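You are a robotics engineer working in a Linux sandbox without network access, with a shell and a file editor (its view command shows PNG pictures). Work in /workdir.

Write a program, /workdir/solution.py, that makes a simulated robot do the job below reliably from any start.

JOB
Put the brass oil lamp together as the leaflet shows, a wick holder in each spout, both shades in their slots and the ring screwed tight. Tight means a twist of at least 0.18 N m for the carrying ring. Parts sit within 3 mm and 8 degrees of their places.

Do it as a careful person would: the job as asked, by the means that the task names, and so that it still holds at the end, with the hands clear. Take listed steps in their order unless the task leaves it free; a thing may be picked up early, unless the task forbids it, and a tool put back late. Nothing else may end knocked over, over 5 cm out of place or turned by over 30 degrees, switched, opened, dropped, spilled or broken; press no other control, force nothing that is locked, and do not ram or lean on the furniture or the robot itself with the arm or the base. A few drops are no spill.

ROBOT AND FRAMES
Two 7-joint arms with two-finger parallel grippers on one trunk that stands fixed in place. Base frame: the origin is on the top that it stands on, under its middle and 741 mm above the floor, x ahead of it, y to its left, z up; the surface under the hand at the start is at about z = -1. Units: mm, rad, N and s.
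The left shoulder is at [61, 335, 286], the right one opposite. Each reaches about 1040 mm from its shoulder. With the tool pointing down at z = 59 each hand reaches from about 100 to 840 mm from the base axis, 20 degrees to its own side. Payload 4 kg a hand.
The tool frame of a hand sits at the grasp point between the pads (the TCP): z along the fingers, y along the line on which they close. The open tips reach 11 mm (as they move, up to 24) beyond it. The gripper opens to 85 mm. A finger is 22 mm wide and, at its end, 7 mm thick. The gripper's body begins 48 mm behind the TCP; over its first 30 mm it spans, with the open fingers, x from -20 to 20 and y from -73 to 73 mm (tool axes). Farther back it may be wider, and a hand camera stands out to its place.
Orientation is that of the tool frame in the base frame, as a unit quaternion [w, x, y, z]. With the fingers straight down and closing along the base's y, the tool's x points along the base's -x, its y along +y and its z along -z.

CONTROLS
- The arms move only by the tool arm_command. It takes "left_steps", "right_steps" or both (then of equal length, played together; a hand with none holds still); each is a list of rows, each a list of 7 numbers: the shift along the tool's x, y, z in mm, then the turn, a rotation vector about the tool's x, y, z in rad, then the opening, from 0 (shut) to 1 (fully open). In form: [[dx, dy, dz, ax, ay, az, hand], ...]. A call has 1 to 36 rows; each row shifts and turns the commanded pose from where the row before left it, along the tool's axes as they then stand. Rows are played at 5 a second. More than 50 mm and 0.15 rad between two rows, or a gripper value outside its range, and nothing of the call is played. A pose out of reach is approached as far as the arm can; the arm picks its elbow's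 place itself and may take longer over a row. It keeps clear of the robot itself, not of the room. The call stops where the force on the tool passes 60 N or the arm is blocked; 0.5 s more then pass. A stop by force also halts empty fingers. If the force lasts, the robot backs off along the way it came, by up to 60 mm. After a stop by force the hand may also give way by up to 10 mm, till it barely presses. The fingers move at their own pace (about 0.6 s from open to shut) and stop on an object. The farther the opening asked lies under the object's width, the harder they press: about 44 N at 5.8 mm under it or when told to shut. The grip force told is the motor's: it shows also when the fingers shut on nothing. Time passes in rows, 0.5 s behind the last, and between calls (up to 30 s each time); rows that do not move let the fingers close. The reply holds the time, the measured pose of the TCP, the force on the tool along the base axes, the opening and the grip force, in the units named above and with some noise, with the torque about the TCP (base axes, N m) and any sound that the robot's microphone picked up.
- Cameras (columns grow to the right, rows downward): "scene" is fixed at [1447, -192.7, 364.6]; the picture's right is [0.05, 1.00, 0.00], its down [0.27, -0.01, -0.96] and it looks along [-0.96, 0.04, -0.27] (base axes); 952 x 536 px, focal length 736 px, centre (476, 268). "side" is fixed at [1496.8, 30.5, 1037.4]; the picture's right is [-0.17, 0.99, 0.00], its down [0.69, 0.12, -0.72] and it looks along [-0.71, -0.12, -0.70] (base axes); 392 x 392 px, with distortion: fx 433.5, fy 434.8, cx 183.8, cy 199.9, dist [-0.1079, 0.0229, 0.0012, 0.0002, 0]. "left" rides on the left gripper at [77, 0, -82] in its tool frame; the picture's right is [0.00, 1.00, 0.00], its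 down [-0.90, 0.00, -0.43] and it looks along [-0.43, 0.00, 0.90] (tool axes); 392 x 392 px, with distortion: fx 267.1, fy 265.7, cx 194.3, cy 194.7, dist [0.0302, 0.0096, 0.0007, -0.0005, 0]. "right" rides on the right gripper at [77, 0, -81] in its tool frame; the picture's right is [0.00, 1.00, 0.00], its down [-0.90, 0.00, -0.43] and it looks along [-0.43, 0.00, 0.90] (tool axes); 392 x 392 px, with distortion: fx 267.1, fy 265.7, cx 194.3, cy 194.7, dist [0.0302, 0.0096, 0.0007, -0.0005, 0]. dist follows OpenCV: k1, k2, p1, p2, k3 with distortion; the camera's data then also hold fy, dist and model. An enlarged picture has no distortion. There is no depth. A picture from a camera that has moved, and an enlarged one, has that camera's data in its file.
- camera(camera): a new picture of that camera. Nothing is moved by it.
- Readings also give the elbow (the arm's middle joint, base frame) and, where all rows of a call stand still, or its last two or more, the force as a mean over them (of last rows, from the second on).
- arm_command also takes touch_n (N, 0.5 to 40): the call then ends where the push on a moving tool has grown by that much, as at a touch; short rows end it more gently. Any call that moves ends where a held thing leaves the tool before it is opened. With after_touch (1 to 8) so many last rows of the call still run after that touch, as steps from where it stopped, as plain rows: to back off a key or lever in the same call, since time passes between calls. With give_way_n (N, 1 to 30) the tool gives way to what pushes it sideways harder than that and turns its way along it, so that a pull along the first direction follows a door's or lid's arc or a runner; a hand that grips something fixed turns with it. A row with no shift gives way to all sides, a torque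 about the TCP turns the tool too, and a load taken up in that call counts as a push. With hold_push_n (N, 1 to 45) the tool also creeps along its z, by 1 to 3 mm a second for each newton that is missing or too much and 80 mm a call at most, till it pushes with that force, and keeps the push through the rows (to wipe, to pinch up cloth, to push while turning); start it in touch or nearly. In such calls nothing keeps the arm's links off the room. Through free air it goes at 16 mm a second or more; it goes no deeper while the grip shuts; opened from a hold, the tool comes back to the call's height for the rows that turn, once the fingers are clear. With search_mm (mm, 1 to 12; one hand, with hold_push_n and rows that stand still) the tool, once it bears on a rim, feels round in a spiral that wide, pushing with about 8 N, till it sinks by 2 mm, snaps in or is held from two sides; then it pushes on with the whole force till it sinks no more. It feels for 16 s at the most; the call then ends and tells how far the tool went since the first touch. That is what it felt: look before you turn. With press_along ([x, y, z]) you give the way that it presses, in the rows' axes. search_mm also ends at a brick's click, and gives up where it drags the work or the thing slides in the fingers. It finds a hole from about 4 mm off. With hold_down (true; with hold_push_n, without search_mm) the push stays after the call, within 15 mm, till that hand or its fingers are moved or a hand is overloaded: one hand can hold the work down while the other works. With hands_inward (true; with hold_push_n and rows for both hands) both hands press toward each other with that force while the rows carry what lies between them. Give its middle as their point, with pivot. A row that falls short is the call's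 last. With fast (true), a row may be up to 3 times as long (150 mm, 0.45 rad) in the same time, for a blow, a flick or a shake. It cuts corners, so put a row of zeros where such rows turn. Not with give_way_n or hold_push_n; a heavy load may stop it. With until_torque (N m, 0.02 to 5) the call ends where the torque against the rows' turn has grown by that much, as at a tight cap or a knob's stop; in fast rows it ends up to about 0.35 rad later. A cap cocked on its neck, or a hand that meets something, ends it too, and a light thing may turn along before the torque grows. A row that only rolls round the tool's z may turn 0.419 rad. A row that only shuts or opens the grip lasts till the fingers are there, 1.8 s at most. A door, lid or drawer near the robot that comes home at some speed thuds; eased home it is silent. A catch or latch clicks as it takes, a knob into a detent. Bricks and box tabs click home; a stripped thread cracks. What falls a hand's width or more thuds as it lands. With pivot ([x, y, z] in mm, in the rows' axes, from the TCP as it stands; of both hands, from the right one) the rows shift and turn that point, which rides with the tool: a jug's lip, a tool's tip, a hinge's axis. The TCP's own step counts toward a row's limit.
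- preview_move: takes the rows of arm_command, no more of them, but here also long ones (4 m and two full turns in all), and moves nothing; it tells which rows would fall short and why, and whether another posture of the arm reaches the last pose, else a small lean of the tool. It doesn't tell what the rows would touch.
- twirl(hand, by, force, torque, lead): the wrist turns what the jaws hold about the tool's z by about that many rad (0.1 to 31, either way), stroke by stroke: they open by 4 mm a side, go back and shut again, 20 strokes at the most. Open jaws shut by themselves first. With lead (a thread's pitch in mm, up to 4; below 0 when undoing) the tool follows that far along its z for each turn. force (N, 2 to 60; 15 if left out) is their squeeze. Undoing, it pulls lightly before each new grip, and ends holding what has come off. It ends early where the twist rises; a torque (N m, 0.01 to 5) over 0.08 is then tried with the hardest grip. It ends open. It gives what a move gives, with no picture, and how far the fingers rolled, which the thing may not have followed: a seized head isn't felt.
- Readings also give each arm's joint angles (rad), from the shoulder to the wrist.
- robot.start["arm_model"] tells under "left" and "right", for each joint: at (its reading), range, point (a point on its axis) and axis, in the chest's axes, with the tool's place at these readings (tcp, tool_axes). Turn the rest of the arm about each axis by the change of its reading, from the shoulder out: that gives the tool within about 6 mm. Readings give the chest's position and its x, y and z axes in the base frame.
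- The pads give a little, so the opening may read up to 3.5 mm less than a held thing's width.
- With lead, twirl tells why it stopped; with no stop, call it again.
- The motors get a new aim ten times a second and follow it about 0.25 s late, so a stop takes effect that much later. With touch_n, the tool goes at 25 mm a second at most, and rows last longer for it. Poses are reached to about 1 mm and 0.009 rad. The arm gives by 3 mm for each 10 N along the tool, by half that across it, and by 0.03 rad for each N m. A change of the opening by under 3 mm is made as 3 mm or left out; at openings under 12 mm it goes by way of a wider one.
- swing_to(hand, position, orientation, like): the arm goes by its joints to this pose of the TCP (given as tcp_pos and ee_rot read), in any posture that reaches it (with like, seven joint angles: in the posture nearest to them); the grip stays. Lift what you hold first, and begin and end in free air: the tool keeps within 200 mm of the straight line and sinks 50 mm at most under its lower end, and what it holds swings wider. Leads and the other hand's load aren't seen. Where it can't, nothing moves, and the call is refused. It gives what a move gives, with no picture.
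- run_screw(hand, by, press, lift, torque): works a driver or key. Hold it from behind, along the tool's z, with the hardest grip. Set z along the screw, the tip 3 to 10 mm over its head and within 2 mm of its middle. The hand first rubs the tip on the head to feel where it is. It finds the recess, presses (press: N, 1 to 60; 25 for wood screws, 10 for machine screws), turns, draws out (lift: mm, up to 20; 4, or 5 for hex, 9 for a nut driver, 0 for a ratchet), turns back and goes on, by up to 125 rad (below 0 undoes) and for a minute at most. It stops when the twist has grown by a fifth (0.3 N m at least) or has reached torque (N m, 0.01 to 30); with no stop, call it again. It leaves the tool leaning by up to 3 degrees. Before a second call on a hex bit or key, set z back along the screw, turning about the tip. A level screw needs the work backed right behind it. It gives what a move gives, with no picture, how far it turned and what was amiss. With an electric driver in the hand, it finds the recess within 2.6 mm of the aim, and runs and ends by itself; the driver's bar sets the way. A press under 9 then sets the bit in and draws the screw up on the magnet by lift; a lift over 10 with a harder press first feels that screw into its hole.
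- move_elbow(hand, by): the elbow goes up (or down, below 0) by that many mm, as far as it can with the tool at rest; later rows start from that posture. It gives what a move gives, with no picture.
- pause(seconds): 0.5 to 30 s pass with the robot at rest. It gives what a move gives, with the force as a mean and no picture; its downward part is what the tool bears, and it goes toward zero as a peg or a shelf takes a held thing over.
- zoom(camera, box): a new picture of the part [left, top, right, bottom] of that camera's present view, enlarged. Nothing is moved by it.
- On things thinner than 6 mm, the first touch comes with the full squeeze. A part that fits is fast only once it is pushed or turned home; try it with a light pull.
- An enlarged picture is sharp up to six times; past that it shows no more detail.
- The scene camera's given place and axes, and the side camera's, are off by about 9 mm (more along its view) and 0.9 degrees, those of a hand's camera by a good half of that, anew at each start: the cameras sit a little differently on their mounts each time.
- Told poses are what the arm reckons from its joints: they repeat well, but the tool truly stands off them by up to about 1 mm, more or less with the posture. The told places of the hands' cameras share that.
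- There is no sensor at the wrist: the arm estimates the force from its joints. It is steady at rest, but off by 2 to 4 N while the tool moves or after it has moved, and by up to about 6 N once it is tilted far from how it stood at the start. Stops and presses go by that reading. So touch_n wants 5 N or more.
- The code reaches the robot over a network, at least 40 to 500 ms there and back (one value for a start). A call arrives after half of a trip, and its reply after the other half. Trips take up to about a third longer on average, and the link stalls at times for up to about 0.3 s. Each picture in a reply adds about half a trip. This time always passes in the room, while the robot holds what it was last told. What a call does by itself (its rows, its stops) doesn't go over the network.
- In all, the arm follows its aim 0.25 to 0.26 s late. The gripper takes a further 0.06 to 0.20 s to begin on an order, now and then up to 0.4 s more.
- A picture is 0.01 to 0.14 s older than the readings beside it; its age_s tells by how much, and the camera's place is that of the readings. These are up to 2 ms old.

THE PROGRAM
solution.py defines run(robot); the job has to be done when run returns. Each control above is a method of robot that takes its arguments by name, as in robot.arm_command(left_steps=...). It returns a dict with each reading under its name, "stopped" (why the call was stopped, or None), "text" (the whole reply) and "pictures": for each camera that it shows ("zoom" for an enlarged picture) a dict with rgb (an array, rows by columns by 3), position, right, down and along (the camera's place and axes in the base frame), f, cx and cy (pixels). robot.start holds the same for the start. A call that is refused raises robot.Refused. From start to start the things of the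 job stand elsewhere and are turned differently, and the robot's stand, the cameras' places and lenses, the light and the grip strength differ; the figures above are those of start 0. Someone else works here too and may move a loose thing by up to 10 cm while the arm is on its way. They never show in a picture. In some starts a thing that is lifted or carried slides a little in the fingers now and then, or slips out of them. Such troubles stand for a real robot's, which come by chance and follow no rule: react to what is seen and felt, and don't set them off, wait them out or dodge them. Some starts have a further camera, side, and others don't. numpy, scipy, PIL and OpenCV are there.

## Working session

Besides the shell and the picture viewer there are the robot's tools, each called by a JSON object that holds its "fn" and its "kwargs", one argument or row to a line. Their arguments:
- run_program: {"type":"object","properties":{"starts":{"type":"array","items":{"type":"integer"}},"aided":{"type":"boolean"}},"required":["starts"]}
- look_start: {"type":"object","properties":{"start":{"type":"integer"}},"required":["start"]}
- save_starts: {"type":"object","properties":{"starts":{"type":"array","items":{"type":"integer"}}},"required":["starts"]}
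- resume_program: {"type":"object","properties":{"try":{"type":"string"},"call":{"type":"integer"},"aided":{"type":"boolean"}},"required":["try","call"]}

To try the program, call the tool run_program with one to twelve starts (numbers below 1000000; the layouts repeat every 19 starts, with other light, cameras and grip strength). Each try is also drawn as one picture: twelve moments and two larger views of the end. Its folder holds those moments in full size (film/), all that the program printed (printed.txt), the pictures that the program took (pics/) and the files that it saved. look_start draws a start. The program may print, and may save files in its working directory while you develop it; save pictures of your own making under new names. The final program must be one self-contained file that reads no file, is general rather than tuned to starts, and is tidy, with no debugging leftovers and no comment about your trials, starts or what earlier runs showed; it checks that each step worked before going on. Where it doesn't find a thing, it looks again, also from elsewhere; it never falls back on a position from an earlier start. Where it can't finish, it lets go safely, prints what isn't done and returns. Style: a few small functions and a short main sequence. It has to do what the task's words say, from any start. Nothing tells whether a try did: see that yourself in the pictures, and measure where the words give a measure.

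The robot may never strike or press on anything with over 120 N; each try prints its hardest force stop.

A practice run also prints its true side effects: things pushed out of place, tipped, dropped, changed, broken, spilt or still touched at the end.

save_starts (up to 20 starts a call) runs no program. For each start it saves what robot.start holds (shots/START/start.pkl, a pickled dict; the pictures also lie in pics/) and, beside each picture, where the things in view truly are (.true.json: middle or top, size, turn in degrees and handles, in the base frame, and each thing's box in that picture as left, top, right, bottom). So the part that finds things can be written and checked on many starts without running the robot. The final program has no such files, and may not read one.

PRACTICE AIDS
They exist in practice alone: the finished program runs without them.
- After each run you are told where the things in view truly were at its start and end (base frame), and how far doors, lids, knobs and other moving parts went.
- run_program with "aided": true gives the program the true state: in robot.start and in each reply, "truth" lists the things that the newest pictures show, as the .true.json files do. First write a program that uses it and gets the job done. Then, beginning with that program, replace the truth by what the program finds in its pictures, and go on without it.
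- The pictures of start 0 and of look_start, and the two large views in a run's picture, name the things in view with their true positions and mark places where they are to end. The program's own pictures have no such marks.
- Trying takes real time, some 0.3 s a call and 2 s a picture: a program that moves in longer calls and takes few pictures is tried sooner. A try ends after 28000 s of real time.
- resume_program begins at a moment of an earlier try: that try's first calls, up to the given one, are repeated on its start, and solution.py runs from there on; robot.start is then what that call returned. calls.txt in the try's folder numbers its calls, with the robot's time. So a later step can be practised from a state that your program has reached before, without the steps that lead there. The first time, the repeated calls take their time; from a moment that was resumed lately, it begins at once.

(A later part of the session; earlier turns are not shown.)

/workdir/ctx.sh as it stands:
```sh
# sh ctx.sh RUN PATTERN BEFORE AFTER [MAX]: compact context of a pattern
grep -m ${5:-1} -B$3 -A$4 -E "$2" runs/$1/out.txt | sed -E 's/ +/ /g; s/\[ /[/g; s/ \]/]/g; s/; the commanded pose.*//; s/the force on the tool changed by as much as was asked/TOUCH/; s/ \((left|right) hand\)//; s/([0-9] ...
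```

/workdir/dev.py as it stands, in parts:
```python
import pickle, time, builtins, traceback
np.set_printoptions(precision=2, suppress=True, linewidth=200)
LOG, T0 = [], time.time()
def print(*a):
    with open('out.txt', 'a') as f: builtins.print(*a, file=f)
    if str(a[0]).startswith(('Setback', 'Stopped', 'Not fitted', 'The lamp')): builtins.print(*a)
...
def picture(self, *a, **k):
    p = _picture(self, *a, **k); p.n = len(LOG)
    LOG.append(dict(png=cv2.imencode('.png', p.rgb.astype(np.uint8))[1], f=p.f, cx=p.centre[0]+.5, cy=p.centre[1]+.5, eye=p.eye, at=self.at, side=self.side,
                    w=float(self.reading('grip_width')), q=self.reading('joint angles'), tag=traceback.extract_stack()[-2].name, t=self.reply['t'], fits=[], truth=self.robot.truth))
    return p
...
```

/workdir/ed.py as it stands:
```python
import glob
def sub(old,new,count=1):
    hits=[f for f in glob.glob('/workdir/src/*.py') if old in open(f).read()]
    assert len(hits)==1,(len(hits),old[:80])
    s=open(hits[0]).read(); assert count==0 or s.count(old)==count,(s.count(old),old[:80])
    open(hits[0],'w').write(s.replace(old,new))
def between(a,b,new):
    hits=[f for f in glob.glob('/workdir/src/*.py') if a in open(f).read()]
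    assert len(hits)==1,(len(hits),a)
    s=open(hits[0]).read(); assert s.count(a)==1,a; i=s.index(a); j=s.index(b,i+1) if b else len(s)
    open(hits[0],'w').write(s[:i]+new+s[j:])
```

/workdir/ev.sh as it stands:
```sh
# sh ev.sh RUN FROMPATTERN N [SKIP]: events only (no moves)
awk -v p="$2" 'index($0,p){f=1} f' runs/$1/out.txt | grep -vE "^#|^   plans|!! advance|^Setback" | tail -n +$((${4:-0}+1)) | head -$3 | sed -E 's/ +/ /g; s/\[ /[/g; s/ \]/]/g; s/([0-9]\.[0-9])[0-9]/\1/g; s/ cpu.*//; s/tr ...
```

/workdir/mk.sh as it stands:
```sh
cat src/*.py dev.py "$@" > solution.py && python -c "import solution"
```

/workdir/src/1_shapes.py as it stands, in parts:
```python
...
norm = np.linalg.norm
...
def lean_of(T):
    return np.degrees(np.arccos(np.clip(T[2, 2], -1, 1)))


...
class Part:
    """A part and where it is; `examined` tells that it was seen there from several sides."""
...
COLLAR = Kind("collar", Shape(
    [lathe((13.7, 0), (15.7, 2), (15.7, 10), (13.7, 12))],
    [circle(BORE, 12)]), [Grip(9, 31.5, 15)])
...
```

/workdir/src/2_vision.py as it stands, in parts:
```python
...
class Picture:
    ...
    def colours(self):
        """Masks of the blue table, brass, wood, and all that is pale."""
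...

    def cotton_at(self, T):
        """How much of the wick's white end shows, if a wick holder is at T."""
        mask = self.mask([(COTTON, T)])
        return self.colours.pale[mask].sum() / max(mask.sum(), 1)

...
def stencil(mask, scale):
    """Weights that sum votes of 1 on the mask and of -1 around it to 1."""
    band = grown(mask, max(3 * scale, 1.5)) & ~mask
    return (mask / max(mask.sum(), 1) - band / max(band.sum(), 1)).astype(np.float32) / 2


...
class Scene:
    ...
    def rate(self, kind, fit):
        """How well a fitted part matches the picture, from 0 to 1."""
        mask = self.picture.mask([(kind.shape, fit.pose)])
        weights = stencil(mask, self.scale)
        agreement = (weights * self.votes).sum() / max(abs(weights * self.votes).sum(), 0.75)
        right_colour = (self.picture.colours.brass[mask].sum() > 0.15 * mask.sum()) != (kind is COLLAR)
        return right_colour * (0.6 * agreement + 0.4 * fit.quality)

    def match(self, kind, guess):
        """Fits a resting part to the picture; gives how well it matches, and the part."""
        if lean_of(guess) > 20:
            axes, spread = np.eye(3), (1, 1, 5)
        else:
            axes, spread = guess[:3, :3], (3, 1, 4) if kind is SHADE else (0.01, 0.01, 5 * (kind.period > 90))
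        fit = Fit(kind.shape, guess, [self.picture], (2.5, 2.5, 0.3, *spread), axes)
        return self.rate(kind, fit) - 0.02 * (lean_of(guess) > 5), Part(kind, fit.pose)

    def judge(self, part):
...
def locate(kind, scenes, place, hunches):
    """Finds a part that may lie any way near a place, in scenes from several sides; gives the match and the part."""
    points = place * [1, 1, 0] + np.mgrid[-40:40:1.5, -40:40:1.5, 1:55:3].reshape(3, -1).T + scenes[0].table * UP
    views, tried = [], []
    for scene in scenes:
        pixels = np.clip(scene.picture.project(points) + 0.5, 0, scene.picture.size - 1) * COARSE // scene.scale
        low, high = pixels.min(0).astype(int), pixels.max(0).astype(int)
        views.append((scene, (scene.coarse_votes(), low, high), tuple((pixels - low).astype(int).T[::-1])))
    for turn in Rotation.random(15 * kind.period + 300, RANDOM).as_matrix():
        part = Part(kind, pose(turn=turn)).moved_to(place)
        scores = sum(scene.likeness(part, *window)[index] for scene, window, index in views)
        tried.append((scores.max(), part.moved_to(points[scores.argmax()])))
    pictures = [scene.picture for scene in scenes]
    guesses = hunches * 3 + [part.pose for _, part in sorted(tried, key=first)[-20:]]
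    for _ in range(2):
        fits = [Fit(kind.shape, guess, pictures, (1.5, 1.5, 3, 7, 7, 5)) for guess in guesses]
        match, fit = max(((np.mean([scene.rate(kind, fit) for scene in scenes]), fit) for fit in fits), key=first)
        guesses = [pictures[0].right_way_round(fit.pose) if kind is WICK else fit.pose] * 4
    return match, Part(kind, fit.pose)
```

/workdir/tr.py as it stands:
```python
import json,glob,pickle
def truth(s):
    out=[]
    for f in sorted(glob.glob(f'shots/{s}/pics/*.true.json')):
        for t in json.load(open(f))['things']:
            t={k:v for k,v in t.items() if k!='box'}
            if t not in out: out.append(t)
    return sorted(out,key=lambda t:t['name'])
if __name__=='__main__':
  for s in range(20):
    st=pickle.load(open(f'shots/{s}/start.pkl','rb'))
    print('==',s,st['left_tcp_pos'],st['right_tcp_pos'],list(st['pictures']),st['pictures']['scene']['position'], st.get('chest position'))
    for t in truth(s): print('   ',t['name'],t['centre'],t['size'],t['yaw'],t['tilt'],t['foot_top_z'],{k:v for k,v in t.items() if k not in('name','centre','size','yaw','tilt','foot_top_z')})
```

```bash
cd /workdir; W=170 sh ev.sh 018_start26 "== shade" 70
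```

```text
== shade arm [579.0 -362.7 -1.5] [117.8 -0. -0.]
 plan shade arm fit 7 right take [-62.2 25.] leave [-66.7 25.] w 16 [-6.3 -0. 27.1]
 took [577.1 -363.3 -1.4] [-62.2 0. 0.] err [-0.8 -0.3 -0.4] y -62.0 t0 pic 86 q [1.]
 in hand moved [0.3 0.0 0.5] [0.0 0.1 -0.0] err [0.5 -0.3 -1.3] y -67.0 t0 pic 87 q [0.9 0.9 1. 0.9 0.9 0.9 0.9]
 seat [534.5 -119.3 132.4] [113.8 0. 0.] moved [0.4 0.4] 0.6 err [0.5 0.6 -0.5] y -65.0 t0 pic 88 q [0.9 0.9 0.9 0.9 0.7 0.8 0.8 0.7 0.7 0.7 0.7 0.7 0.8 0.8]
 home True [-0.2 0.2 -0.2]
 sits shade arm True [-0.7 0.0 0.4] [-0.2 -0.2 0.0] err [0.5 -0.3 -0.5] y -67.0 t0 pic 89 q [1. 1. 1. 1. 1. 1. 1.]
== spool [404.8 -72.5 -1.5] [-0. 0. -0.]
 plan spool fit 5 left take [-45. 20.] leave [-51.1 20.] w 28 [-13. -0. 44.6]
 took [404.3 -71.9 -1.5] [-45. 0. -0.] err [-0.6 -0.9 -0.5] y 25.0 t0 pic 90 q [0.9]
 in hand moved [-0.4 -0.1 -0.9] [0.1 -0.4 0.0] err [-0.2 0.1 -0.1] y 18.0 t0 pic 91 q [0.7 0.7 0.7 0.7 0.7 0.7 0.7]
 seat [533.9 -119.5 144.4] [114.1 0. 0.] moved [-0.5 -0.1] 0.3 err [-0.0 0.4 -0.5] y -65.0 t0 pic 92 q [0.9 0.9 0.9 0.9 0.9]
 home True [0.7 0.4 0.6]
 sits spool True [0.0 0.8 0.4] [-0.0 0.1 -0.2] err [-1.0 -0.5 -0.5] y 18.0 t0 pic 93 q [0.9 0.9 0.9 0.9 0.9 0.9 0.9]
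== collar [87. 240.3 -1.5] [-0. 0. -0.]
 plan collar fit 9 right take [105. 40.] leave [84.1 40.] w 31.5 [-10.2 -0. 24.0]
 took [87.6 242.9 -1.5] [105. -0. 0.] err [-0.4 0.9 -0.5] y -8.0 t0 pic 94 q [0.9]
 in hand moved [0.7 -0.1 -1.9] [0.0 0.0 0.0] err [0.0 0.0 1.3] y -28.0 t0 pic 95 q [0.9 0.9 0.9 0.9 0.9 0.9 0.9]
 seat [534.7 -119.3 184.4] [115.5 0. 0.] moved [0.7 0.1] 1.4 err [0.7 0.6 -0.5] y -65.0 t0 pic 96 q [0.8 0.8 0.8 0.9 0.9]
 home True [0.6 0.3 2.0]
 sits collar True [0.1 -0.7 1.7] [6.5 -1.5 0.0] err [-0.2 -0.3 -0.5] y -28.0 t0 pic 97 q [0.9 0.9 0.9 0.9 0.9 0.9 0.9]
== carrying ring [375.9 188.7 11.4] [-29.0 -0.1 100.7]
 plan carrying ring aside 17 left take [60.9 50.7] leave [75. -50.] w 39 [19.2 -0. 39.0]
 took [376.7 190.2 11.4] [-28.6 -0.0 100.7] err [0.3 1.5 -0.5] y -29.0 t101 pic 98 q [0.9]
 in hand moved [0.3 0.4 -0.6] [-0.3 -0.1 0.3] err [-0.6 0.4 0.0] y -15.0 t1 pic 99 q [0.8 0.8 0.8 0.8 0.8 0.8 0.8]
== carrying ring [500. 50. -1.5] [-15. 0. 0.]
 plan carrying ring fit 5 right take [-15. 0.] leave [-64.4 0.] w 6.6 [0. -0. 53.6]
 took [500.4 50.5 -1.4] [-14.6 0. -0.] err [0.4 0.5 -1.1] y -15.0 t0 pic 100 q [0.8]
 in hand moved [-0.2 0.4 -0.8] [0.0 0.3 -0.0] err [0.4 0.2 0.4] y -65.0 t1 pic 101 q [0.8 0.8 0.8 0.8 0.8 0.9 0.8]
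 seat [534.2 -119.1 196.4] [117.0 0. 0.] moved [-0.4 0.2] 1.5 err [0.2 0.9 -0.5] y -65.0 t0 pic 102 q [0.9 0.9 0.9 0.9 0.9]
 home True [0.2 -0.0 4.8]
 twist 0.0
 twist 0.0
 twist 0.0
 twist 0.0
 twist 0.0
 twist 0.0
 twist 0.0
 twist 0.0
 twist 0.1
 twist 0.2
 twist 0.5
 tight True
== shade [251.7 140.7 4.5] [138.1 -0.3 0.7]
 located 3 0.7 [254.6 142.5 5.8] [-42.4 -1. 12.0]
 examined shade [252.2 140.9 40.8] [254.6 142.5 4.9] [-42.4 -1. 12.0] err [0.3 -0.3 0.4] y 138.0 t12 pic 105
 located 3 0.7 [200.7 188.1 4.2] [138.1 2.4 0.0]
 examined shade [198.8 188.3 40.7] [200.7 188.1 4.7] [138.1 2.4 0.0] err [0.6 -0.8 0.9] y 138.0 t0 pic 108
 plan shade fit 5 right take [137.8 -1.0] leave [113.8 0.] w 3 [0. -0. 56.5]
 INJECT shade
 took [252.6 143.8 4.8] [138.4 -0.3 -11.8] err [-0.9 0.4 0.4] y 138.0 t12 pic 109 q [0.8 0.5 0.7 0.3 0.3 0.9 0.8]
 in hand moved [0.5 -0.4 0.3] [0.4 0.1 -0.2] err [4.0 1.0 29.8] y 114.0 t8 pic 110 q [0.7 0.7 0.8 0.7 0.6 0.7 0.8]
 seat [513.9 -49.7 133.4] [-73.4 0. 0.] moved [8.8 3.5] 7.3 err [0.5 0.2 -0.5] y -74.0 t0 pic 111 q [0.9 0.9 0.9 0.9 0.9]
 home True [-0.2 0.5 -1.6]
 sits shade False [-0.5 -10.2 -0.3] [0.0 1.6 -2.2] err [-20.0 69.2 28.7] y -74.0 t0 pic 112 q [0.4 0.4 0.4 0.5 0.4 0.5 0.5 0.3 0.3 0.3 0.3]
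 sits shade False [0.1 -7.1 -0.3] [-0.6 0.2 -2.3] err [-20.0 69.2 28.7] y -74.0 t0 pic 113 q [0.1 0.1 0.1 0.2 0.0 0.2 0.1 0.1 0.0 0.1 0.1]
 sits shade False [0.1 -0.9 0.1] [3.7 0.2 -9.4] err [-20.0 69.2 28.7] y -74.0 t0 pic 114 q [0.0 0.1 0.1 0.1 0.1 0.0 0.2 0.2 0.2 0.0 0.0]
 sits shade False [2.8 -1.9 0.8] [0.2 0.3 -7.3] err [-20.0 69.2 28.7] y -74.0 t0 pic 115 q [0.3 0.3 0.3 0.2 0.2 0.2 0.2 0.3 0.3 0.1 0.1]
 sits shade False [-1.3 -0.6 0.1] [-0.6 -0.4 -1.1] err [-20.0 69.2 28.7] y -74.0 t0 pic 116 q [0.2 0.3 0.3 0.2 0.2 0.2 0.2 0.3 0.2 0.1 0.2]
== shade [200.7 188.1 4.7] [138.1 2.4 0.0]
 plan shade fit 5 right take [138.1 -2.4] leave [106.5 0.] w 3 [0. -0. 56.5]
 INJECT shade
 !! take the shade is not in the hand
== shade [212.4 201.8 0.0] [71.5 0.0 90.0]
 located 3 0.8 [210.8 201.7 18.8] [77.9 21.7 102.9]
 examined shade [246.8 190.3 -0.0] [210.8 201.7 18.7] [77.9 21.7 102.9] err [0.8 -0.0 -0.3] y 78.0 t102 pic 128
 plan shade fit 25 left take [-12.0 -32.9] leave [19.2 70.] w 45.5 [-40.1 -0. 32.2]
 !! take the hand did not get to the shade
 located 3 0.4 [-402.1 744.5 46.4] [-158.5 18.8 -173.5]
 hook error IndexError('list index out of range')
```

```bash
cd /workdir; W=190 sh ev.sh 018_start26 "tight True" 60 22; sh ctx.sh 018_start26 "did not get to the shade" 5 3
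```

```text
 located 3 0.8 [210.8 201.7 18.8] [77.9 21.7 102.9]
 examined shade [246.8 190.3 -0.0] [210.8 201.7 18.7] [77.9 21.7 102.9] err [0.8 -0.0 -0.3] y 78.0 t102 pic 128
 plan shade fit 25 left take [-12.0 -32.9] leave [19.2 70.] w 45.5 [-40.1 -0. 32.2]
 !! take the hand did not get to the shade
 located 3 0.4 [-402.1 744.5 46.4] [-158.5 18.8 -173.5]
 hook error IndexError('list index out of range')
 located 3 0.8 [209.3 201.8 17.9] [76.6 22.7 99.1]
 examined shade [236.1 193.1 13.4] [209.3 201.8 16.0] [76.6 22.7 99.1] err [-0.2 -0.0 -0.9] y 78.0 t102 pic 147
 table -1.5 foot [535.2 -116.9 -1.6] [112.4 0. 0.] puzzles [[661.0, -209.0, 12.0], [364.0, -373.0, 12.0], [488.0, -470.0, 12.0], [517.0, -656.0, 12.0], [356.0, -526.0, 12.0], [379.0, -401.0,
 sits shade False [0. 0. 0.] [0. 0. -0.] err [-22.5 70.0 28.6] y -74.0 t0 pic 175 q [0. 0. 0. 0. 0. 0. 0. 0. 0. 0. 0.]
 sits wick holder False [-0. -0. 0.] [0. 0. 0.] err [1.3 2.8 -0.1] y -157.0 t0 pic 176 q [0. 0. 0. 0. 0. 0. 0.]
 sits wick holder False [0. 0. 0.] [0. 0. -0.] err [2.3 0.8 -0.1] y -57.0 t0 pic 177 q [0. 0. 0. 0. 0. 0. 0.]
 sits wick holder False [0. 0. 0.] [0. 0. -0.] err [0.3 1.2 -0.1] y -119.0 t0 pic 178 q [0. 0. 0. 0. 0. 0. 0.]
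 sits wick holder False [0. 0. 0.] [0. 0. -0.] err [0.5 1.3 -0.1] y -108.0 t0 pic 179 q [0. 0. 0. 0. 0. 0. 0.]
 sits shade False [0.5 8.4 -0.8] [-2.3 -0.9 1.6] err [-22.5 70.0 28.6] y -74.0 t0 pic 180 q [0.1 0.1 0.1 0.2 0.1 0.2 0.1 0.1 0.1 0.1 0.1]
 sits wick holder True [-2.7 0.4 0.7] [0.2 -0.1 -0.7] err [1.3 2.8 -0.1] y -157.0 t0 pic 181 q [0.9 0.9 0.9 0.9 0.6 0.9 0.4]
 sits wick holder True [0.4 -1.2 1.2] [3.2 -0.2 0.5] err [2.3 0.8 -0.1] y -57.0 t0 pic 182 q [0.9 0.9 0.9 0.9 0.9 0.9 0.6]
 sits wick holder True [1. -1.9 0.9] [-2.9 -0.4 0.4] err [0.3 1.2 -0.1] y -119.0 t0 pic 183 q [0.9 0.9 0.9 0.9 0.9 0.6 0.4]
 sits wick holder True [0.8 -1.7 0.2] [-0.3 -0.6 0.4] err [0.5 1.3 -0.1] y -108.0 t0 pic 184 q [0.9 0.9 0.9 0.9 0.9 0.1 0.9]
 sits shade False [1.2 2.0 0.0] [2.4 0.7 8.2] err [-22.5 70.0 28.6] y -74.0 t0 pic 185 q [0.1 0.0 0.0 0.1 0.1 0.1 0.1 0.0 0.0 0.2 0.2]
 sits shade False [-2.7 3.9 0.2] [5.3 0.6 7.7] err [-22.5 70.0 28.6] y -74.0 t0 pic 186 q [0.2 0.3 0.3 0.3 0.3 0.3 0.2 0.2 0.2 0.3 0.3]
 sits shade False [2.3 -5.3 1.4] [-1.5 0.3 5.2] err [-22.5 70.0 28.6] y -74.0 t0 pic 187 q [0.3 0.2 0.2 0.2 0.3 0.3 0.2 0.2 0.2 0.3 0.4]
== shade [209.3 201.8 16.0] [76.6 22.7 99.1]
 plan shade fit 30 left take [-13.3 -29.1] leave [19.2 70.] w 45.5 [-40.7 -0. 31.7]
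 !! take the hand did not get to the shade
 located 3 0.4 [-402.0 744.6 48.1] [-155.3 17.5 -173.5]
 hook error IndexError('list index out of range')
 located 3 0.8 [209.3 201.5 18.1] [76.7 20. 101.6]
 examined shade [237.6 192.9 13.4] [209.3 201.5 17.2] [76.7 20. 101.6] err [-0.5 -0.4 -1.2] y 78.0 t102 pic 204
== shade [209.3 201.5 17.2] [76.7 20. 101.6]
 plan shade aside 19 left take [72.7 -20.3] leave [60. 0.] w 68.5 [5.4 -34.2 13.6]
 took [208.9 200.5 17.5] [78. 21.1 101.8] err [-0.7 -0.9 -1.] y 78.0 t102 pic 205 q [0.9]
 in hand moved [-0.2 -0.4 -1.4] [0.5 -0.5 0.1] err [-0.8 -0.2 -1.4] y 59.0 t91 pic 206 q [0.7 0.7 0.8 0.7 0.8 0.8 0.8]
== shade [348.5 148.1 -0.0] [60. 0. 90.]
 located 3 0.8 [350.1 147.5 0.2] [59.9 1.4 88.9]
 examined shade [380. 130. -0.0] [350.1 147.5 0.1] [59.9 1.4 88.9] err [-0.1 -0.5 0.7] y 60.0 t90 pic 209
 plan shade fit 13 left take [-30.1 -18.9] leave [19.2 70.] w 45.5 [-40.0 -0. 35.2]
 !! take the shade is not in the hand
 table -1.5 foot [535.2 -116.9 -1.6] [112.4 0. 0.] puzzles [[661.0, -209.0, 12.0], [364.0, -373.0, 12.0], [488.0, -470.0, 12.0], [517.0, -656.0, 12.0], [356.0, -526.0, 12.0], [379.0, -401.0,
 sits shade False [0. 0. 0.] [0. 0. -0.] err [-22.5 70.0 28.6] y -74.0 t0 pic 241 q [0. 0. 0. 0. 0. 0. 0. 0. 0. 0. 0.]
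 sits shade False [2.3 7.9 -1.0] [-2.9 -0.5 1.5] err [-22.5 70.0 28.6] y -74.0 t0 pic 242 q [0.1 0.1 0.1 0.2 0.1 0.2 0.0 0.0 0.1 0.0 0.1]
 sits shade False [0.9 2.1 0.0] [2.4 0.9 8.5] err [-22.5 70.0 28.6] y -74.0 t0 pic 243 q [0.0 0.0 0.0 0.0 0.2 0.1 0.2 0.0 0.0 0.2 0.2]
 sits shade False [-3.1 2.3 0.7] [-5.7 2.0 -0.1] err [-22.5 70.0 28.6] y -74.0 t0 pic 244 q [0.2 0.2 0.3 0.3 0.2 0.3 0.2 0.2 0.2 0.2 0.3]
 sits shade False [4.2 -1.4 0.3] [-1.7 0.6 -1.2] err [-22.5 70.0 28.6] y -74.0 t0 pic 245 q [0.2 0.3 0.2 0.3 0.2 0.3 0.2 0.2 0.2 0.2 0.2]
== shade [354.6 159.9 -0.1] [67.0 -0.0 89.8]
 located 3 0.8 [356.0 158.3 1.8] [-112.5 1.1 -90.3]
 examined shade [388.0 145.7 0.] [356.0 158.3 0.6] [-112.5 1.1 -90.3] err [0.7 -0.7 0.5] y 67.0 t90 pic 248
 plan shade fit 13 left take [-22.5 -20.3] leave [19.2 70.] w 45.5 [-38.6 -0. 36.7]
 took [354.3 159.7 -0.4] [-112.9 0.4 -88.5] err [-1.1 0.3 0.4] y 67.0 t90 pic 249 q [0.2 0.4 0.5 0.4 0.2 0.3 0.3 0.4 0.8]
 in hand moved [0.9 -0.4 -0.2] [-0.2 -0.6 0.3] err [0. -0.3 0.4] y 109.0 t1 pic 250 q [0.8 0.8 0.8 0.8 0.8 0.9 0.9]
 seat [514.2 -49.3 133.3] [-73.5 0. 0.] moved [2.7 -0.4] 2.8 err [0.5 0.5 -0.6] y -74.0 t0 pic 251 q [0.9 0.9 0.9 0.9 0.9]
 home True [0.4 0.4 1.0]
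 sits shade True [-0.1 -0.5 1.0] [0.1 -0.2 0.4] err [0.2 -0.3 -0.3] y 106.0 t0 pic 252 q [0.9 0.9 0.9 0.9 0.9 0.6 0.5 0.5 0.9 0.8 0.8]
 located 3 0.0 [183.2 -876.3 13.2] [139.9 -18.0 -15.1]
 hook error IndexError('list index out of range')
 located 3 0.2 [391.0 -561.8 65.0] [164.0 -12.6 163.9]
 hook error IndexError('list index out of range')
 located 3 0.0 [212.9 -875.8 -6.7] [-172.2 -64.7 -47.3]
 hook error IndexError('list index out of range')
 located 3 0.0 [203.3 -888.9 55.8] [-139.6 -75.0 -142.4]
#944 t1514.4 follow l [297. 204.3 85.9] [-25.5 30.4 154.5] w 58.4 F [-1.5, 0.3, 2.0]
 plan shade fit 25 left take [-12.0 -32.9] leave [19.2 70.] w 45.5 [-40.1 -0. 32.2]
#947 t1518.7 take l [275.1 200. 63.] [-24.3 29.1 154.5] w 58.4 F [-0.9, -0.2, 1.0]
#949 t1522.2 take l [258.1 194.9 32.1] [-23.8 28.7 155.3] w 58.4 F [-0.9, -1.2, 1.2] stopped in row 10: TOUCH
#951 t1524.5 take l [292.5 205.6 86.3] [-25. 29.2 154.1] w 58.4 F [-1.8, -0.2, -0.4]
 !! take the hand did not get to the shade
 !! advance the hand did not get to the shade
Setback: the hand did not get to the shade.
#954 t1527.8 follow l [292.6 205.6 241.2] [-24.2 30.5 167.3] w 58.4 F [-2.0, 0.4, 0.9]
```

```bash
cd /workdir; cat > /tmp/sl.py <<'E'
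import re,glob,numpy as np
n=0
for f in sorted(glob.glob('runs/01[2-8]*/out.txt')):
    cur=None; inj=False
    for l in open(f):
        if l.startswith('   plan '): cur=l.split()[1]; inj=False
        if 'INJECT' in l: inj=True
        if 'in hand moved' in l:
            n+=1
            v=[np.array(x.split(),float) for x in re.findall(r'\[([^\]]*)\]',l)]
            err=v[2] if 'err' in l else np.zeros(3)
            if np.linalg.norm(v[0])>2.6 or np.linalg.norm(v[1])>3 or np.linalg.norm(err)>2.6:
                print(f[5:-8],cur,'INJ' if inj else '',v[0].round(1),v[1].round(0),err.round(1) if 'err' in l else '')
print(n)
E
python /tmp/sl.py | cut -c1-120 | tail -60
```

```text
012_start6 left  [ 0.8 -0.6  0.6] [-0.  3. -0.] [ 0.9 -0.5  2.5]
012_start6 right  [ 0.   0.3 -0.6] [ 0. -1. -3.] [ 0.3 -0.7 -1.4]
012_start7 left  [ 1.3 -0.2 -2.6] [ 0. -0.  0.] [ 0.6  0.3 -0.2]
012_start7 left  [ 3.6 -1.  -5.5] [0. 1. 0.] [-0.5 -0.2  3. ]
012_start7 right  [-0.2 -0.1 -1.3] [0. 1. 0.] [-0.4 -1.1 -2.3]
012_start7 right  [-0.4  0.7 -1.2] [-0.  1. -0.] [ 0.5 -1.2 -2.4]
012_start7 right  [ 1.2  0.4 -3.5] [-0.  1. -0.] [ 0.4 -0.3 -0.4]
012_start7 right  [ 2.7  0.1 -5.3] [-0.  0. -0.] [ 0.9 -0.8  2.9]
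012_start7 right  [ 0.2 -0.  -0.5] [-0.  0. -0.] [ 1.  -0.9  2.7]
012_start7 left  [ 2.5  0.4 -3.4] [-0.  0. -0.] [ 0.3 -0.9  0.2]
013_start1 right  [-0.1 -0.3  0.1] [ 4.  1. -0.] [ 0.3  0.3 -0.6]
013_start10 right  [ 1.3  0.7 -1.6] [-4.  1. -4.] [-0.9  0.7  0.3]
013_start13 left  [-0.9  0.4  0.4] [-2. -4. -1.] [-0.8  0.7 -1.5]
013_start19 left  [ 0.8 -0.3 -1.5] [-0.  0. -0.] [ 1.3 -0.6  2.9]
013_start19 right  [-0.2 -0.1 -0.5] [-0.  0.  0.] [-0.2  0.2 -2.9]
013_start6 left  [-0.5 -0.1 -1.5] [-2.  0. -3.] [-0.5 -1.1  0.4]
013_start6 left  [-4.4  0.1 -1.2] [-0. -0.  0.] [-0.2 -1.1  0.4]
013_start6 left  [ 1.7  0.5 -2.2] [ 0. -1.  0.] [ 1.8 -0.   1.8]
013_start6 left  [ 1.2  0.5 -2.3] [-0. -1. -0.] [ 1.3 -0.6  1.7]
013_start6 left  [ 1.   0.9 -2.4] [-0. -1. -0.] [0.8 0.3 1.6]
013_start6 left  [ 0.2 -0.4 -4.5] [-0. -1. -0.] [ 1.  -0.7  2. ]
015_start10 spool  [-2.   0.1  3.9] [-0.  1. -0.] [ 0.1  0.1 -1.5]
015_start12 wick  [ 2.2 -0.5 -2.7] [-0.  1. -0.] [0.1 0.1 1.9]
015_start12 shade  [ 2.8  0.4 -0.7] [ 0.  0. -0.] [ 2.5 -2.2  1.3]
015_start14 shade  [-0.8  0.   0.7] [-0.  0.  0.] [-1.3 -2.6  0.5]
015_start14 shade  [-1.1  0.5  0.8] [0. 1. 0.] [-1.1 -3.5 -0.3]
015_start14 shade  [-1.2  0.1  0.2] [-0.  0.  0.] [-1.3 -3.  -0.1]
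015_start14 shade  [-1.5 -0.   0.5] [0. 0. 0.] [-1.2 -2.9 -0.2]
015_start15 font  [-1.6  0.1  3.2] [-0.  1. -0.] [-0.7  0.   0.1]
015_start15 carrying  [ 1.1 -0.5 -0.6] [3. 2. 3.] [ 0.8 -0.1  1.2]
015_start17 wick  [ 2.6  0.3 -3.4] [0. 1. 0.] [0.1 0.5 0.7]
015_start18 font  [-3.2 -0.3  2. ] [ 0.  2. -0.] [-0.4  0.1 -0. ]
015_start4 vase  [-0.6 -0.3 -0.9] [ -0. -19.  -2.] [ 0.4  0.3 -0.6]
015_start4 wick  [ 0.4  0.4 -0.2] [0. 0. 0.] [-0.4 -1.3  2.4]
015_start4 carrying  [ 0.2 -0.7 -1. ] [0. 0. 0.] [-0.9 -0.9 -3.2]
015_start4 shade  [-9.1  0.1 -6.4] [-2. -3.  2.] [-7.8 -3.7  7.2]
015_start4 shade  [-0.   0.  -0.1] [ 0. -0.  0.] [-8.4 -3.6  6.3]
015_start4 shade  [-0.4  0.   0.7] [ 0. -0. -0.] [-8.1 -3.8  5.4]
015_start5 font  [-2.2 -0.3  3.3] [-1. -4. -0.] [ 0.7 -0.2 -0.9]
015_start6 vase  [-0.6  1.2 -1.8] [-2.  0. -3.] [-0.8 -0.6  0.2]
016_start22 shade  [4.  0.3 6.6] [-0. -8. -2.] 
016_start23 carrying  [ 1.3  0.1 -2.3] [-1.  5.  2.] 
016_start24 shade  [-1.   0.2  2.7] [ 0. -0. -0.] 
016_start33 ball  [ 0.5 -0.4 -2.6] [-0.  0. -0.] 
016_start33 collar  [-0.6  0.1 -0.2] [ 1. -3.  0.] 
016_start33 carrying  [-0.8 -0.1  0.5] [-0. -4.  0.] 
016_start33 shade  [ 2.9  0.  -0.4] [ 0.  0. -0.] 
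016_start34 shade  [-0.2  0.2 -8.2] [ 1. -6. -0.] 
016_start37 shade  [ 2.5 -0.4  0.7] [ 0. -0. -0.] 
018_start12 wick  [0.4 0.6 0. ] [0. 0. 0.] [ 0.6 -1.1  2.4]
018_start18 shade  [-1.5  0.4  2.1] [0. 3. 0.] [ 0.2 -0.1 -3. ]
018_start18 shade INJ [-2.4  1.4 -0.9] [ 0. -0.  0.] [ 1.2 -4.4 30.3]
018_start18 shade INJ [ 0.2 -0.1 -0.2] [0. 0. 0.] [ 8.7 -9.5 27.2]
018_start18 shade  [-0.8  0.4 -0.7] [-0.  0. -0.] [-6.1 18.2 17.8]
018_start18 shade  [-0.  -0.2 -0.4] [ 0. -0.  0.] [-6.4 18.2 16.1]
018_start18 shade  [ 3.  -0.1  0.1] [ 0. -0.  0.] [-7.4 20.7 13.4]
018_start18 shade  [-1.9  0.  -1.2] [0. 1. 0.] [19.4  5.8 12.4]
018_start18 shade  [0.4 0.2 0.3] [-0.  1.  0.] [  6.9 -16.5  17.6]
018_start26 shade INJ [ 0.6 -0.5  0.4] [ 0.  0. -0.] [ 4.   1.1 29.8]
733
```

```bash
cd /workdir; W=170 sh ev.sh 018_start18 "tight True" 400 | grep -v "sits.*False\|hook error\|located 3 0.[0-5]" | head -50
```

```text
 tight True
== shade [221.1 67.6 3.2] [156.8 -0.1 0.3]
 located 3 0.8 [222.3 68.8 0.6] [158.1 0.2 -0.4]
 examined shade [221.3 67.8 39.4] [222.3 68.8 3.2] [158.1 0.2 -0.4] err [1.1 1.6 0.4] y 158.0 t0 pic 106
 located 3 0.8 [155.5 95.5 1.6] [-22.0 -0.8 0.0]
 examined shade [153.7 94.7 39.5] [155.5 95.5 3.2] [-22.0 -0.8 0.0] err [0.1 0.7 0.5] y 158.0 t0 pic 109
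 plan shade fit 5 right take [158.1 -0.2] leave [111.3 0.] w 3 [0. -0. 56.5]
 INJECT shade
 !! take the shade is not in the hand
== shade [155.5 95.5 3.2] [-22.0 -0.8 0.0]
 located 3 0.8 [223.9 69.2 1.6] [-22.4 -0.5 12.3]
 examined shade [218.6 63.2 39.6] [223.9 69.2 3.5] [-22.4 -0.5 12.3] err [0.8 1.5 0.0] y 158.0 t12 pic 116
 plan shade fit 5 right take [157.9 -0.8] leave [111.3 0.] w 3 [0. -0. 56.5]
 INJECT shade
 !! take the shade is not in the hand
== shade [223.9 69.2 3.5] [-22.4 -0.5 12.3]
 plan shade fit 5 left take [-22.3 0.5] leave [-68.6 0.] w 3 [0. -0. 56.5]
 INJECT shade
 took [222.7 67.9 3.3] [-22.4 -0.5 12.0] err [-0.3 0.4 -0.1] y 158.0 t12 pic 120 q [0.8 0.7 0.6 0.7 0.6 0.8 0.8 0.3 0.4 0.3 0.3 0.3 0.9 0.9]
 in hand moved [-2.3 1.3 -0.8] [0.2 -0.2 0.1] err [1.1 -4.4 30.2] y 110.0 t12 pic 121 q [0.6 0.6 0.7 0.7 0.5 0.6 0.7]
 seat [351.2 -138.9 132.1] [-69.2 0. 0.] moved [0.1 0.4] 0.6 err [-0.2 0.7 0.1] y 111.0 t0 pic 122 q [0.9 0.9 0.9 0.9 0.9]
 in hand moved [0.1 -0.0 -0.1] [0.1 0.3 0.1] err [8.6 -9.5 27.1] y 134.0 t26 pic 123 q [0.8 0.7 0.7 0.8 0.8 0.8 0.8]
 table -2.8 foot [376.7 -206.2 -2.8] [108.1 0. 0.] puzzles [[140.0, 95.0, 9.0], [652.0, -418.0, 9.0], [392.0, -715.0, 9.0], [495.0, -763.0, 9.0], [267.0, -463.0, 12.0], [
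== shade [156.4 95.8 3.1] [158.3 -0.1 -0.1]
 located 3 0.7 [156.2 95.6 2.4] [157.9 0.7 0.0]
 examined shade [156.4 95.7 39.4] [156.2 95.6 3.2] [157.9 0.7 0.0] err [0.8 1.8 0.5] y 158.0 t0 pic 152
 examined shade [353.6 18.7 39.4] [156.2 95.6 3.2] [157.9 0.7 0.0] err [0.8 1.8 0.5] y 158.0 t0 pic 155
 plan shade fit 5 right take [135.3 0.1] leave [110.7 0.] w 3 [0. -0. 56.5]
 !! take the shade is no longer there
== shade [156.2 95.6 3.2] [157.9 0.7 0.0]
 examined shade [342.1 29.4 39.5] False err [-0.8 1.3 17.4] y 135.0 t58 pic 161
 plan shade fit 6 right take [-22.1 0.7] leave [-69.2 0.] w 3 [0. -0. 56.5]
 took [156.1 94.4 3.2] [-21.9 -0.2 0.4] err [0.9 0.2 0.5] y 158.0 t0 pic 162 q [0.8 0.8 0.8 0.4 0.7 0.5 0.5]
 in hand moved [0.2 0.3 -0.3] [0.2 -0.0 -0.3] err [-0.1 -1.0 0.6] y 111.0 t1 pic 163 q [0.8 0.7 0.8 0.8 0.8 0.8 0.8]
 seat [352.0 -139.7 132.1] [-69.1 0. 0.] moved [0.7 -0.7] 0.1 err [0.7 -0.0 0.1] y 111.0 t0 pic 164 q [1. 1. 1. 1. 1.]
 home True [0.1 -0.1 1.0]
 sits shade True [0.2 0.7 0.3] [-0.3 0.0 0.6] err [0.0 -0.7 -0.5] y 111.0 t0 pic 165 q [0.8 0.8 0.8 0.8 0.7 0.3 0.2 0.3 0.3 0.4 0.3]
 sits shade True [-0.3 1.4 -0.1] [-0.2 -1.2 -0.0] err [0.0 -0.7 -0.5] y 111.0 t0 pic 167 q [0.8 0.8 0.9 0.8 0.5 0.5 0.3 0.7 0.7 0.6 0.6]
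== shade [341.3 29.0 3.2] [134.7 -0.5 1.3]
 examined shade [342.1 29.4 39.5] False err [-0.8 1.3 17.4] y 135.0 t58 pic 170
 plan shade fit 5 right take [134.7 0.5] leave [110.8 0.] w 3 [0. -0. 56.5]
 took [329.2 42.2 3.1] [133.1 -0.2 0.6] err [-13.3 14.4 17.4] y 135.0 t58 pic 171 q [0.7 0.7 0.8 0.3 0.3 0.5 0.3 0.7 0.7 0.7 0.3 0.3 0.5 0.4]
 in hand moved [-0.7 0.3 -0.7] [-0.0 0.2 -0.0] err [-6.0 18.1 17.7] y 114.0 t58 pic 172 q [0.6 0.6 0.6 0.7 0.6 0.5 0.6]
 seat [402.8 -273.8 132.1] [-69.3 0. 0.] moved [-0.5 0.4] 0.2 err [0.4 0.5 0.1] y 111.0 t0 pic 173 q [0.9 0.9 0.9 0.9 0.9]
 home False [1.8 0.7 15.9]
 in hand moved [-0.0 -0.2 -0.3] [0.4 -0.4 0.1] err [-6.4 18.2 16.0] y 109.0 t57 pic 174 q [0.7 0.7 0.7 0.8 0.7 0.7 0.6]
 seat [402.4 -273.4 132.1] [-69.2 0. 0.] moved [-0.4 0.3] 0.1 err [-0.0 0.8 0.1] y 111.0 t0 pic 175 q [0.9 0.9 0.9 0.9 0.9]
 home False [2.9 0.2 13.4]
 in hand moved [3.0 -0.1 0.0] [0.0 -0.0 0.2] err [-7.3 20.6 13.4] y 110.0 t57 pic 176 q [0.6 0.7 0.7 0.7 0.7 0.7 0.7]
 seat [403.3 -273.7 132.1] [-69.0 0. 0.] moved [0.9 -0.2] 0.2 err [0.5 0.4 0.1] y 111.0 t0 pic 177 q [0.9 0.9 0.9 0.9 0.9]
```

```bash
cd /workdir; grep -n "located" runs/018_start18/out.txt | sed -n 4,9p | cut -c1-120; cat vw.py; cat /tmp/t4.py; python vw.py 018_start18:153 018_start18:154 018_start18:155 018_start18:121 018_start18:163 018_start18:172
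```

```text
539:   located 3 0.82 [155.59  95.55   1.69] [-22.04  -0.83   0.01]
571:   located 3 0.85 [223.9   69.25   1.61] [-22.49  -0.5   12.38]
647:   located 3 0.78 [156.24  95.69   2.46] [157.9    0.74   0.02]
659:   located 3 0.43 [324.33  49.18  -0.1 ] [135.15 -57.52  -0.34]
682:   located 3 0.43 [324.14  49.56   2.  ] [-44.94  57.47   0.33]
723:   located 3 0.42 [324.01  50.     1.53] [135.2  -58.4   -0.45]
"""crops with best fit: python vw.py RUN:PIC[:KIND] ..."""
import sys
from off import *
ims=[]; C={}
for a in sys.argv[1:]:
    r,n,*k=a.split(':'); p=pic(r,int(n))
    fits=[f for f in p.c['fits'] if not k or f[0]==k[0]]
    if fits:
        name,T,q,_=max(fits,key=lambda f:f[2]); sh=globals()[name]; sh=getattr(sh,'shape',sh)
        ims.append(crop(p,[(sh,T)],apply(T,sh.middle),min(sh.radius,70)+25,300))
    else: ims.append(cv2.resize(p.rgb.astype(np.uint8),(300,300),interpolation=cv2.INTER_AREA))
ims+=[ims[0]*0]*(-len(ims)%4 if len(ims)>4 else 0)
Image.fromarray(np.vstack([np.hstack(ims[i:i+4]) for i in range(0,len(ims),4)])).save('/tmp/m.png')
import sys; sys.path.insert(0,'/workdir')
from off import *
from tr import truth
_,ly=pickle.load(open('/tmp/shades.pkl','rb')); ims=[]
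for s,ids in ((15,(150,151)),(18,(95,99,140)),(14,(125,131,204))):
    cs=[c for r,i,c in ly if r.endswith(f'start{s}') and i in ids]
    t=[t for t in cs[0]['truth'] if t['name']=='lamp shade' and t['tilt']>30][0]
    table=[x for x in truth(s) if 'foot' in x['name']][0]['centre'][2]-105.5
    sc=[Scene(pic_of(c),table) for c in cs]; t0=time.time()
    m,part=locate(SHADE,sc,np.array(t['centre'])+[12,-9,0])
    print(s,round(m,2),apply(part.pose,34.25*UP)-t['centre'],round(lean_of(part.pose)),t['tilt'],round(yaw_of(part.pose)),t['yaw'],round(time.time()-t0))
    ims+=[crop(x.picture,[part.solid],part.middle,55,240) for x in sc]
Image.fromarray(np.vstack([np.hstack(ims[i:i+4]) for i in (0,4)])).save('/tmp/m.png')
```

View /tmp/m.png

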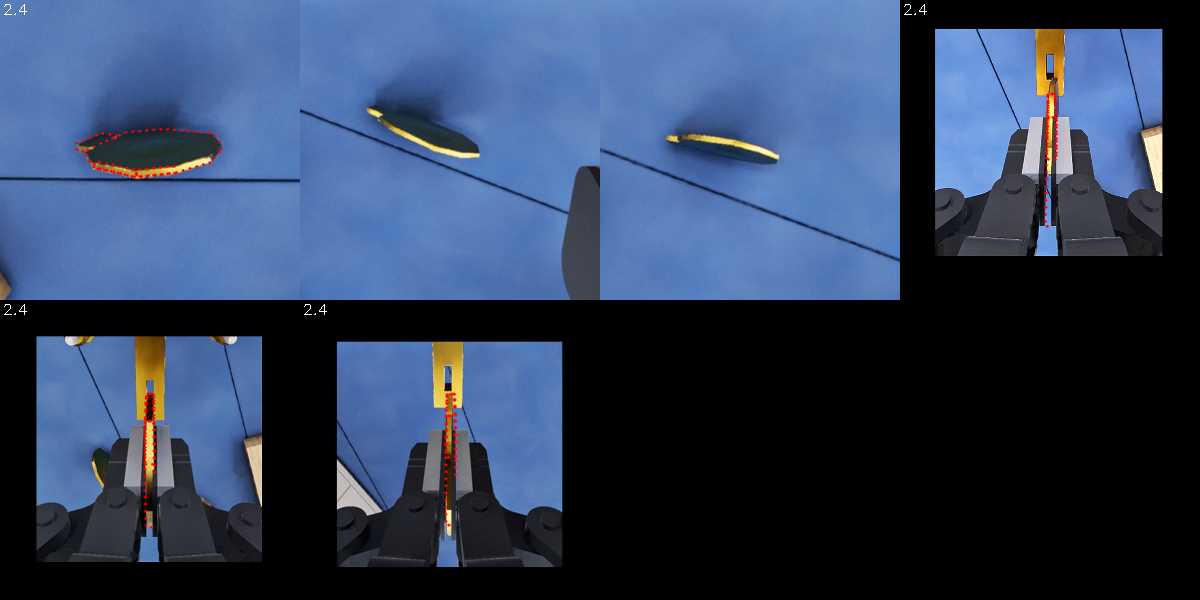

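```bash
cd /workdir; cat > /tmp/sl2.py <<'E'
import re,glob,numpy as np
for f in sorted(glob.glob('runs/01[0-9]*/out.txt')+glob.glob('runs/0[2-9]*/out.txt')):
    cur=None; inj=False; t0=0
    L=open(f).read().split('\n')
    for i,l in enumerate(L):
        if l.startswith('==') : cur=' '.join(l.split('[')[0].split()[1:]); inj=False
        if 'INJECT' in l: inj=True
        m=re.match(r'#\d+ t([\d.]+) (\w+) \w \[([^\]]*)\]',l)
        if m and m[2]=='stay': t0=float(m[1]); p0=np.array(m[3].split(),float)
        if 'left the tool' in l and not inj and m:
            p=np.array(m[3].split(),float)
            print(f[5:-8],cur,m[2],'dt',round(float(m[1])-t0,1),'d',(p-p0).round(0), '|', [x for x in L if x.startswith(('The lamp','Not fit'))][-1:][0][:30] if any(x.startswith(('The lamp','Not fit')) for x in L) else '')
E
python /tmp/sl2.py
```

```text
013_start2 collar take dt 1.8 d [ 2. -9. 49.] | The lamp is put together.
013_start5 shade arm take dt 1.6 d [-5. 12. 43.] | Not fitted: shade arm, spool, 
013_start8 spool travel dt 3.9 d [-21.   5.  71.] | The lamp is put together.
015_start12 shade arm take dt 2.3 d [17. 15. 66.] | The lamp is put together.
015_start17 carrying ring take dt 1.7 d [ 0.  0. 46.] | Not fitted: wick holder, wick 
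016_start21 shade arm take dt 2.5 d [-24.   8.  70.] | The lamp is put together.
016_start22 font cover take dt 1.9 d [-25.  -8.  56.] | The lamp is put together.
016_start34 collar take dt 2.3 d [-10. -10.  73.] | The lamp is put together.
016_start34 shade take dt 2.2 d [-0. -0. 66.] | The lamp is put together.
016_start37 font take dt 2.6 d [ 5. 33. 64.] | The lamp is put together.
018_start12 font take dt 2.1 d [ 6. 22. 48.] | The lamp is put together.
018_start34 shade stay dt 0.0 d [0. 0. 0.] | The lamp is put together.
018_start34 shade stay dt 0.0 d [0. 0. 0.] | The lamp is put together.
018_start63 vase follow dt 5.1 d [-125.  -44.  165.] | Not fitted: vase, ball, font, 
```

```bash
cd /workdir; cat > /tmp/e.py <<'E'
import sys; sys.path.insert(0,'/workdir')
from ed import *
sub('''        mask = self.picture.mask([(kind.shape, fit.pose)])
        weights = stencil(mask, self.scale)
        agreement = (weights * self.votes).sum() / max(abs(weights * self.votes).sum(), 0.75)
        right_colour = (self.picture.colours.brass[mask].sum() > 0.15 * mask.sum()) != (kind is COLLAR)
        return right_colour * (0.6 * agreement + 0.4 * fit.quality)
''','''        weights = stencil(self.picture.mask([(kind.shape, fit.pose)]), self.scale)
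        agreement = (weights * self.votes).sum() / max(abs(weights * self.votes).sum(), 0.75)
        return 0.6 * agreement + 0.4 * fit.quality
''')
sub('''        return self.rate(kind, fit) - 0.02 * (lean_of(guess) > 5), Part(kind, fit.pose)
''','''        part = Part(kind, fit.pose)
        return self.picture.has_colour_of(part) * self.rate(kind, fit) - 0.02 * (lean_of(guess) > 5), part
''')
sub('''    def cotton_at(self, T):
''','''    def has_colour_of(self, part):
        """Whether brass shows at the part's place; the collar alone is not of brass."""
        mask = self.mask([part.solid])
        return (self.colours.brass[mask].sum() > 0.15 * mask.sum()) != (part.kind is COLLAR)

    def cotton_at(self, T):
''')
sub('''    return match, Part(kind, fit.pose)''','''    part = Part(kind, fit.pose)
    return match * any(picture.has_colour_of(part) for picture in pictures), part''')
E
python /tmp/e.py; sed -i 's/^np.set_printoptions/import warnings; warnings.simplefilter("ignore")\nnp.set_printoptions/' dev.py; sh mk.sh; cat off.py | head -40; (timeout 500 python mock.py 6 | tail -3); grep -c . /tmp/mock6/out.txt; grep "plan wick" /tmp/mock6/out.txt | cut -c1-150
```

```text
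import os; os.environ['OPENBLAS_NUM_THREADS']='1'
import glob,json,pickle,time
for f in sorted(glob.glob('/workdir/src/*.py')): exec(compile(open(f).read(),f,'exec'))
from mont import mont
from PIL import Image
np.set_printoptions(precision=2,suppress=True,linewidth=200)
def eye(c): return pose(c['position'],Rotation.from_matrix(np.array([c[k] for k in('right','down','along')]).T).as_matrix())
def load(f):
    c=json.load(open(f.replace('.png','.json'))); c['rgb']=np.array(Image.open(f).convert('RGB')); return c
def draw(p,solids,s=1,crop=None):
    im=cv2.resize(p.rgb.astype(np.uint8),None,fx=s,fy=s,interpolation=cv2.INTER_CUBIC)
    for sh,T in solids:
        for u in p.project(outline(p,sh,T,p.screens)[0]): cv2.circle(im,tuple(np.round(((u+.5)*s-.5)*16).astype(int).tolist()),12,(255,0,0),-1,cv2.LINE_AA,4)
    if im.shape[1]>im.shape[0]:
        o=(im.shape[1]-im.shape[0])//2; im=im[:,o:o+im.shape[0]]
    return im
def show(T): return f"{T[:3,3]} {Rotation.from_matrix(T[:3,:3]).as_euler('ZYX',degrees=True)}"
def pics(run,*tags):
    out=[]
    for i,c in enumerate(pickle.load(open(glob.glob(f'/workdir/runs/{run}/log.pkl')[0],'rb'))):
        if tags and c['tag'] not in tags: continue
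        c['rgb']=cv2.imdecode(c['png'],1); p=Picture(c,c['eye'],[(fingers(c['w']),c['at'])]); p.c=c; p.n=i; out.append(p)
    return out
def calibrated(run):
    P=pics(run); fn=f'/tmp/cal_{run}.pkl'
    try: C=pickle.load(open(fn,'rb'))
    except Exception:
        C={}
        for side in('left','right'):
            ps=[Picture(p.c,inv(p.c['at'])@p.eye) for p in P if p.c['tag']=='padopen' and p.c['side']==side]
            f=Fit(PAD_STRIPES,np.eye(4),ps,(4,4,4,.3,.3,.3))
            for i in range(30):
                g=Fit(PAD_STRIPES,pose(f.pose[:3,3]+RANDOM.normal(size=3)*(4 if i%2 else 1)),ps,(2,2,2,.3,.3,.3))
                if g.quality>f.quality: f=g
            C[side]=f.pose; print(run,side,show(f.pose),f.quality)
        pickle.dump(C,open(fn,'wb'))
    for p in P: p.eye=p.c['at']@inv(C[p.c['side']])@inv(p.c['at'])@p.eye
    return P
def crop(p,solids,m,rad,n=400,sp=7):
    u=p.project(m); r=rad*p.scale_at(m); s=n/(2*r); o=u-r
The lamp is put together.
539
   plan wick holder fit 6 left take [-45.  10.] leave [-36.06  10.  ] w 14.8 [-5.14 -0.   38.3 ]
   plan wick holder fit 5 left take [-15.  10.] leave [-21.04  10.  ] w 14.8 [-5.14 -0.   38.3 ]
   plan wick holder fit 6 right take [45. 10.] leave [53.87 10.  ] w 14.8 [-5.14 -0.   38.3 ]
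   plan wick holder fit 16 right take [-105.97   60.36] leave [-66.08 -30.  ] w 14.8 [ 4.   -0.   36.92]
```

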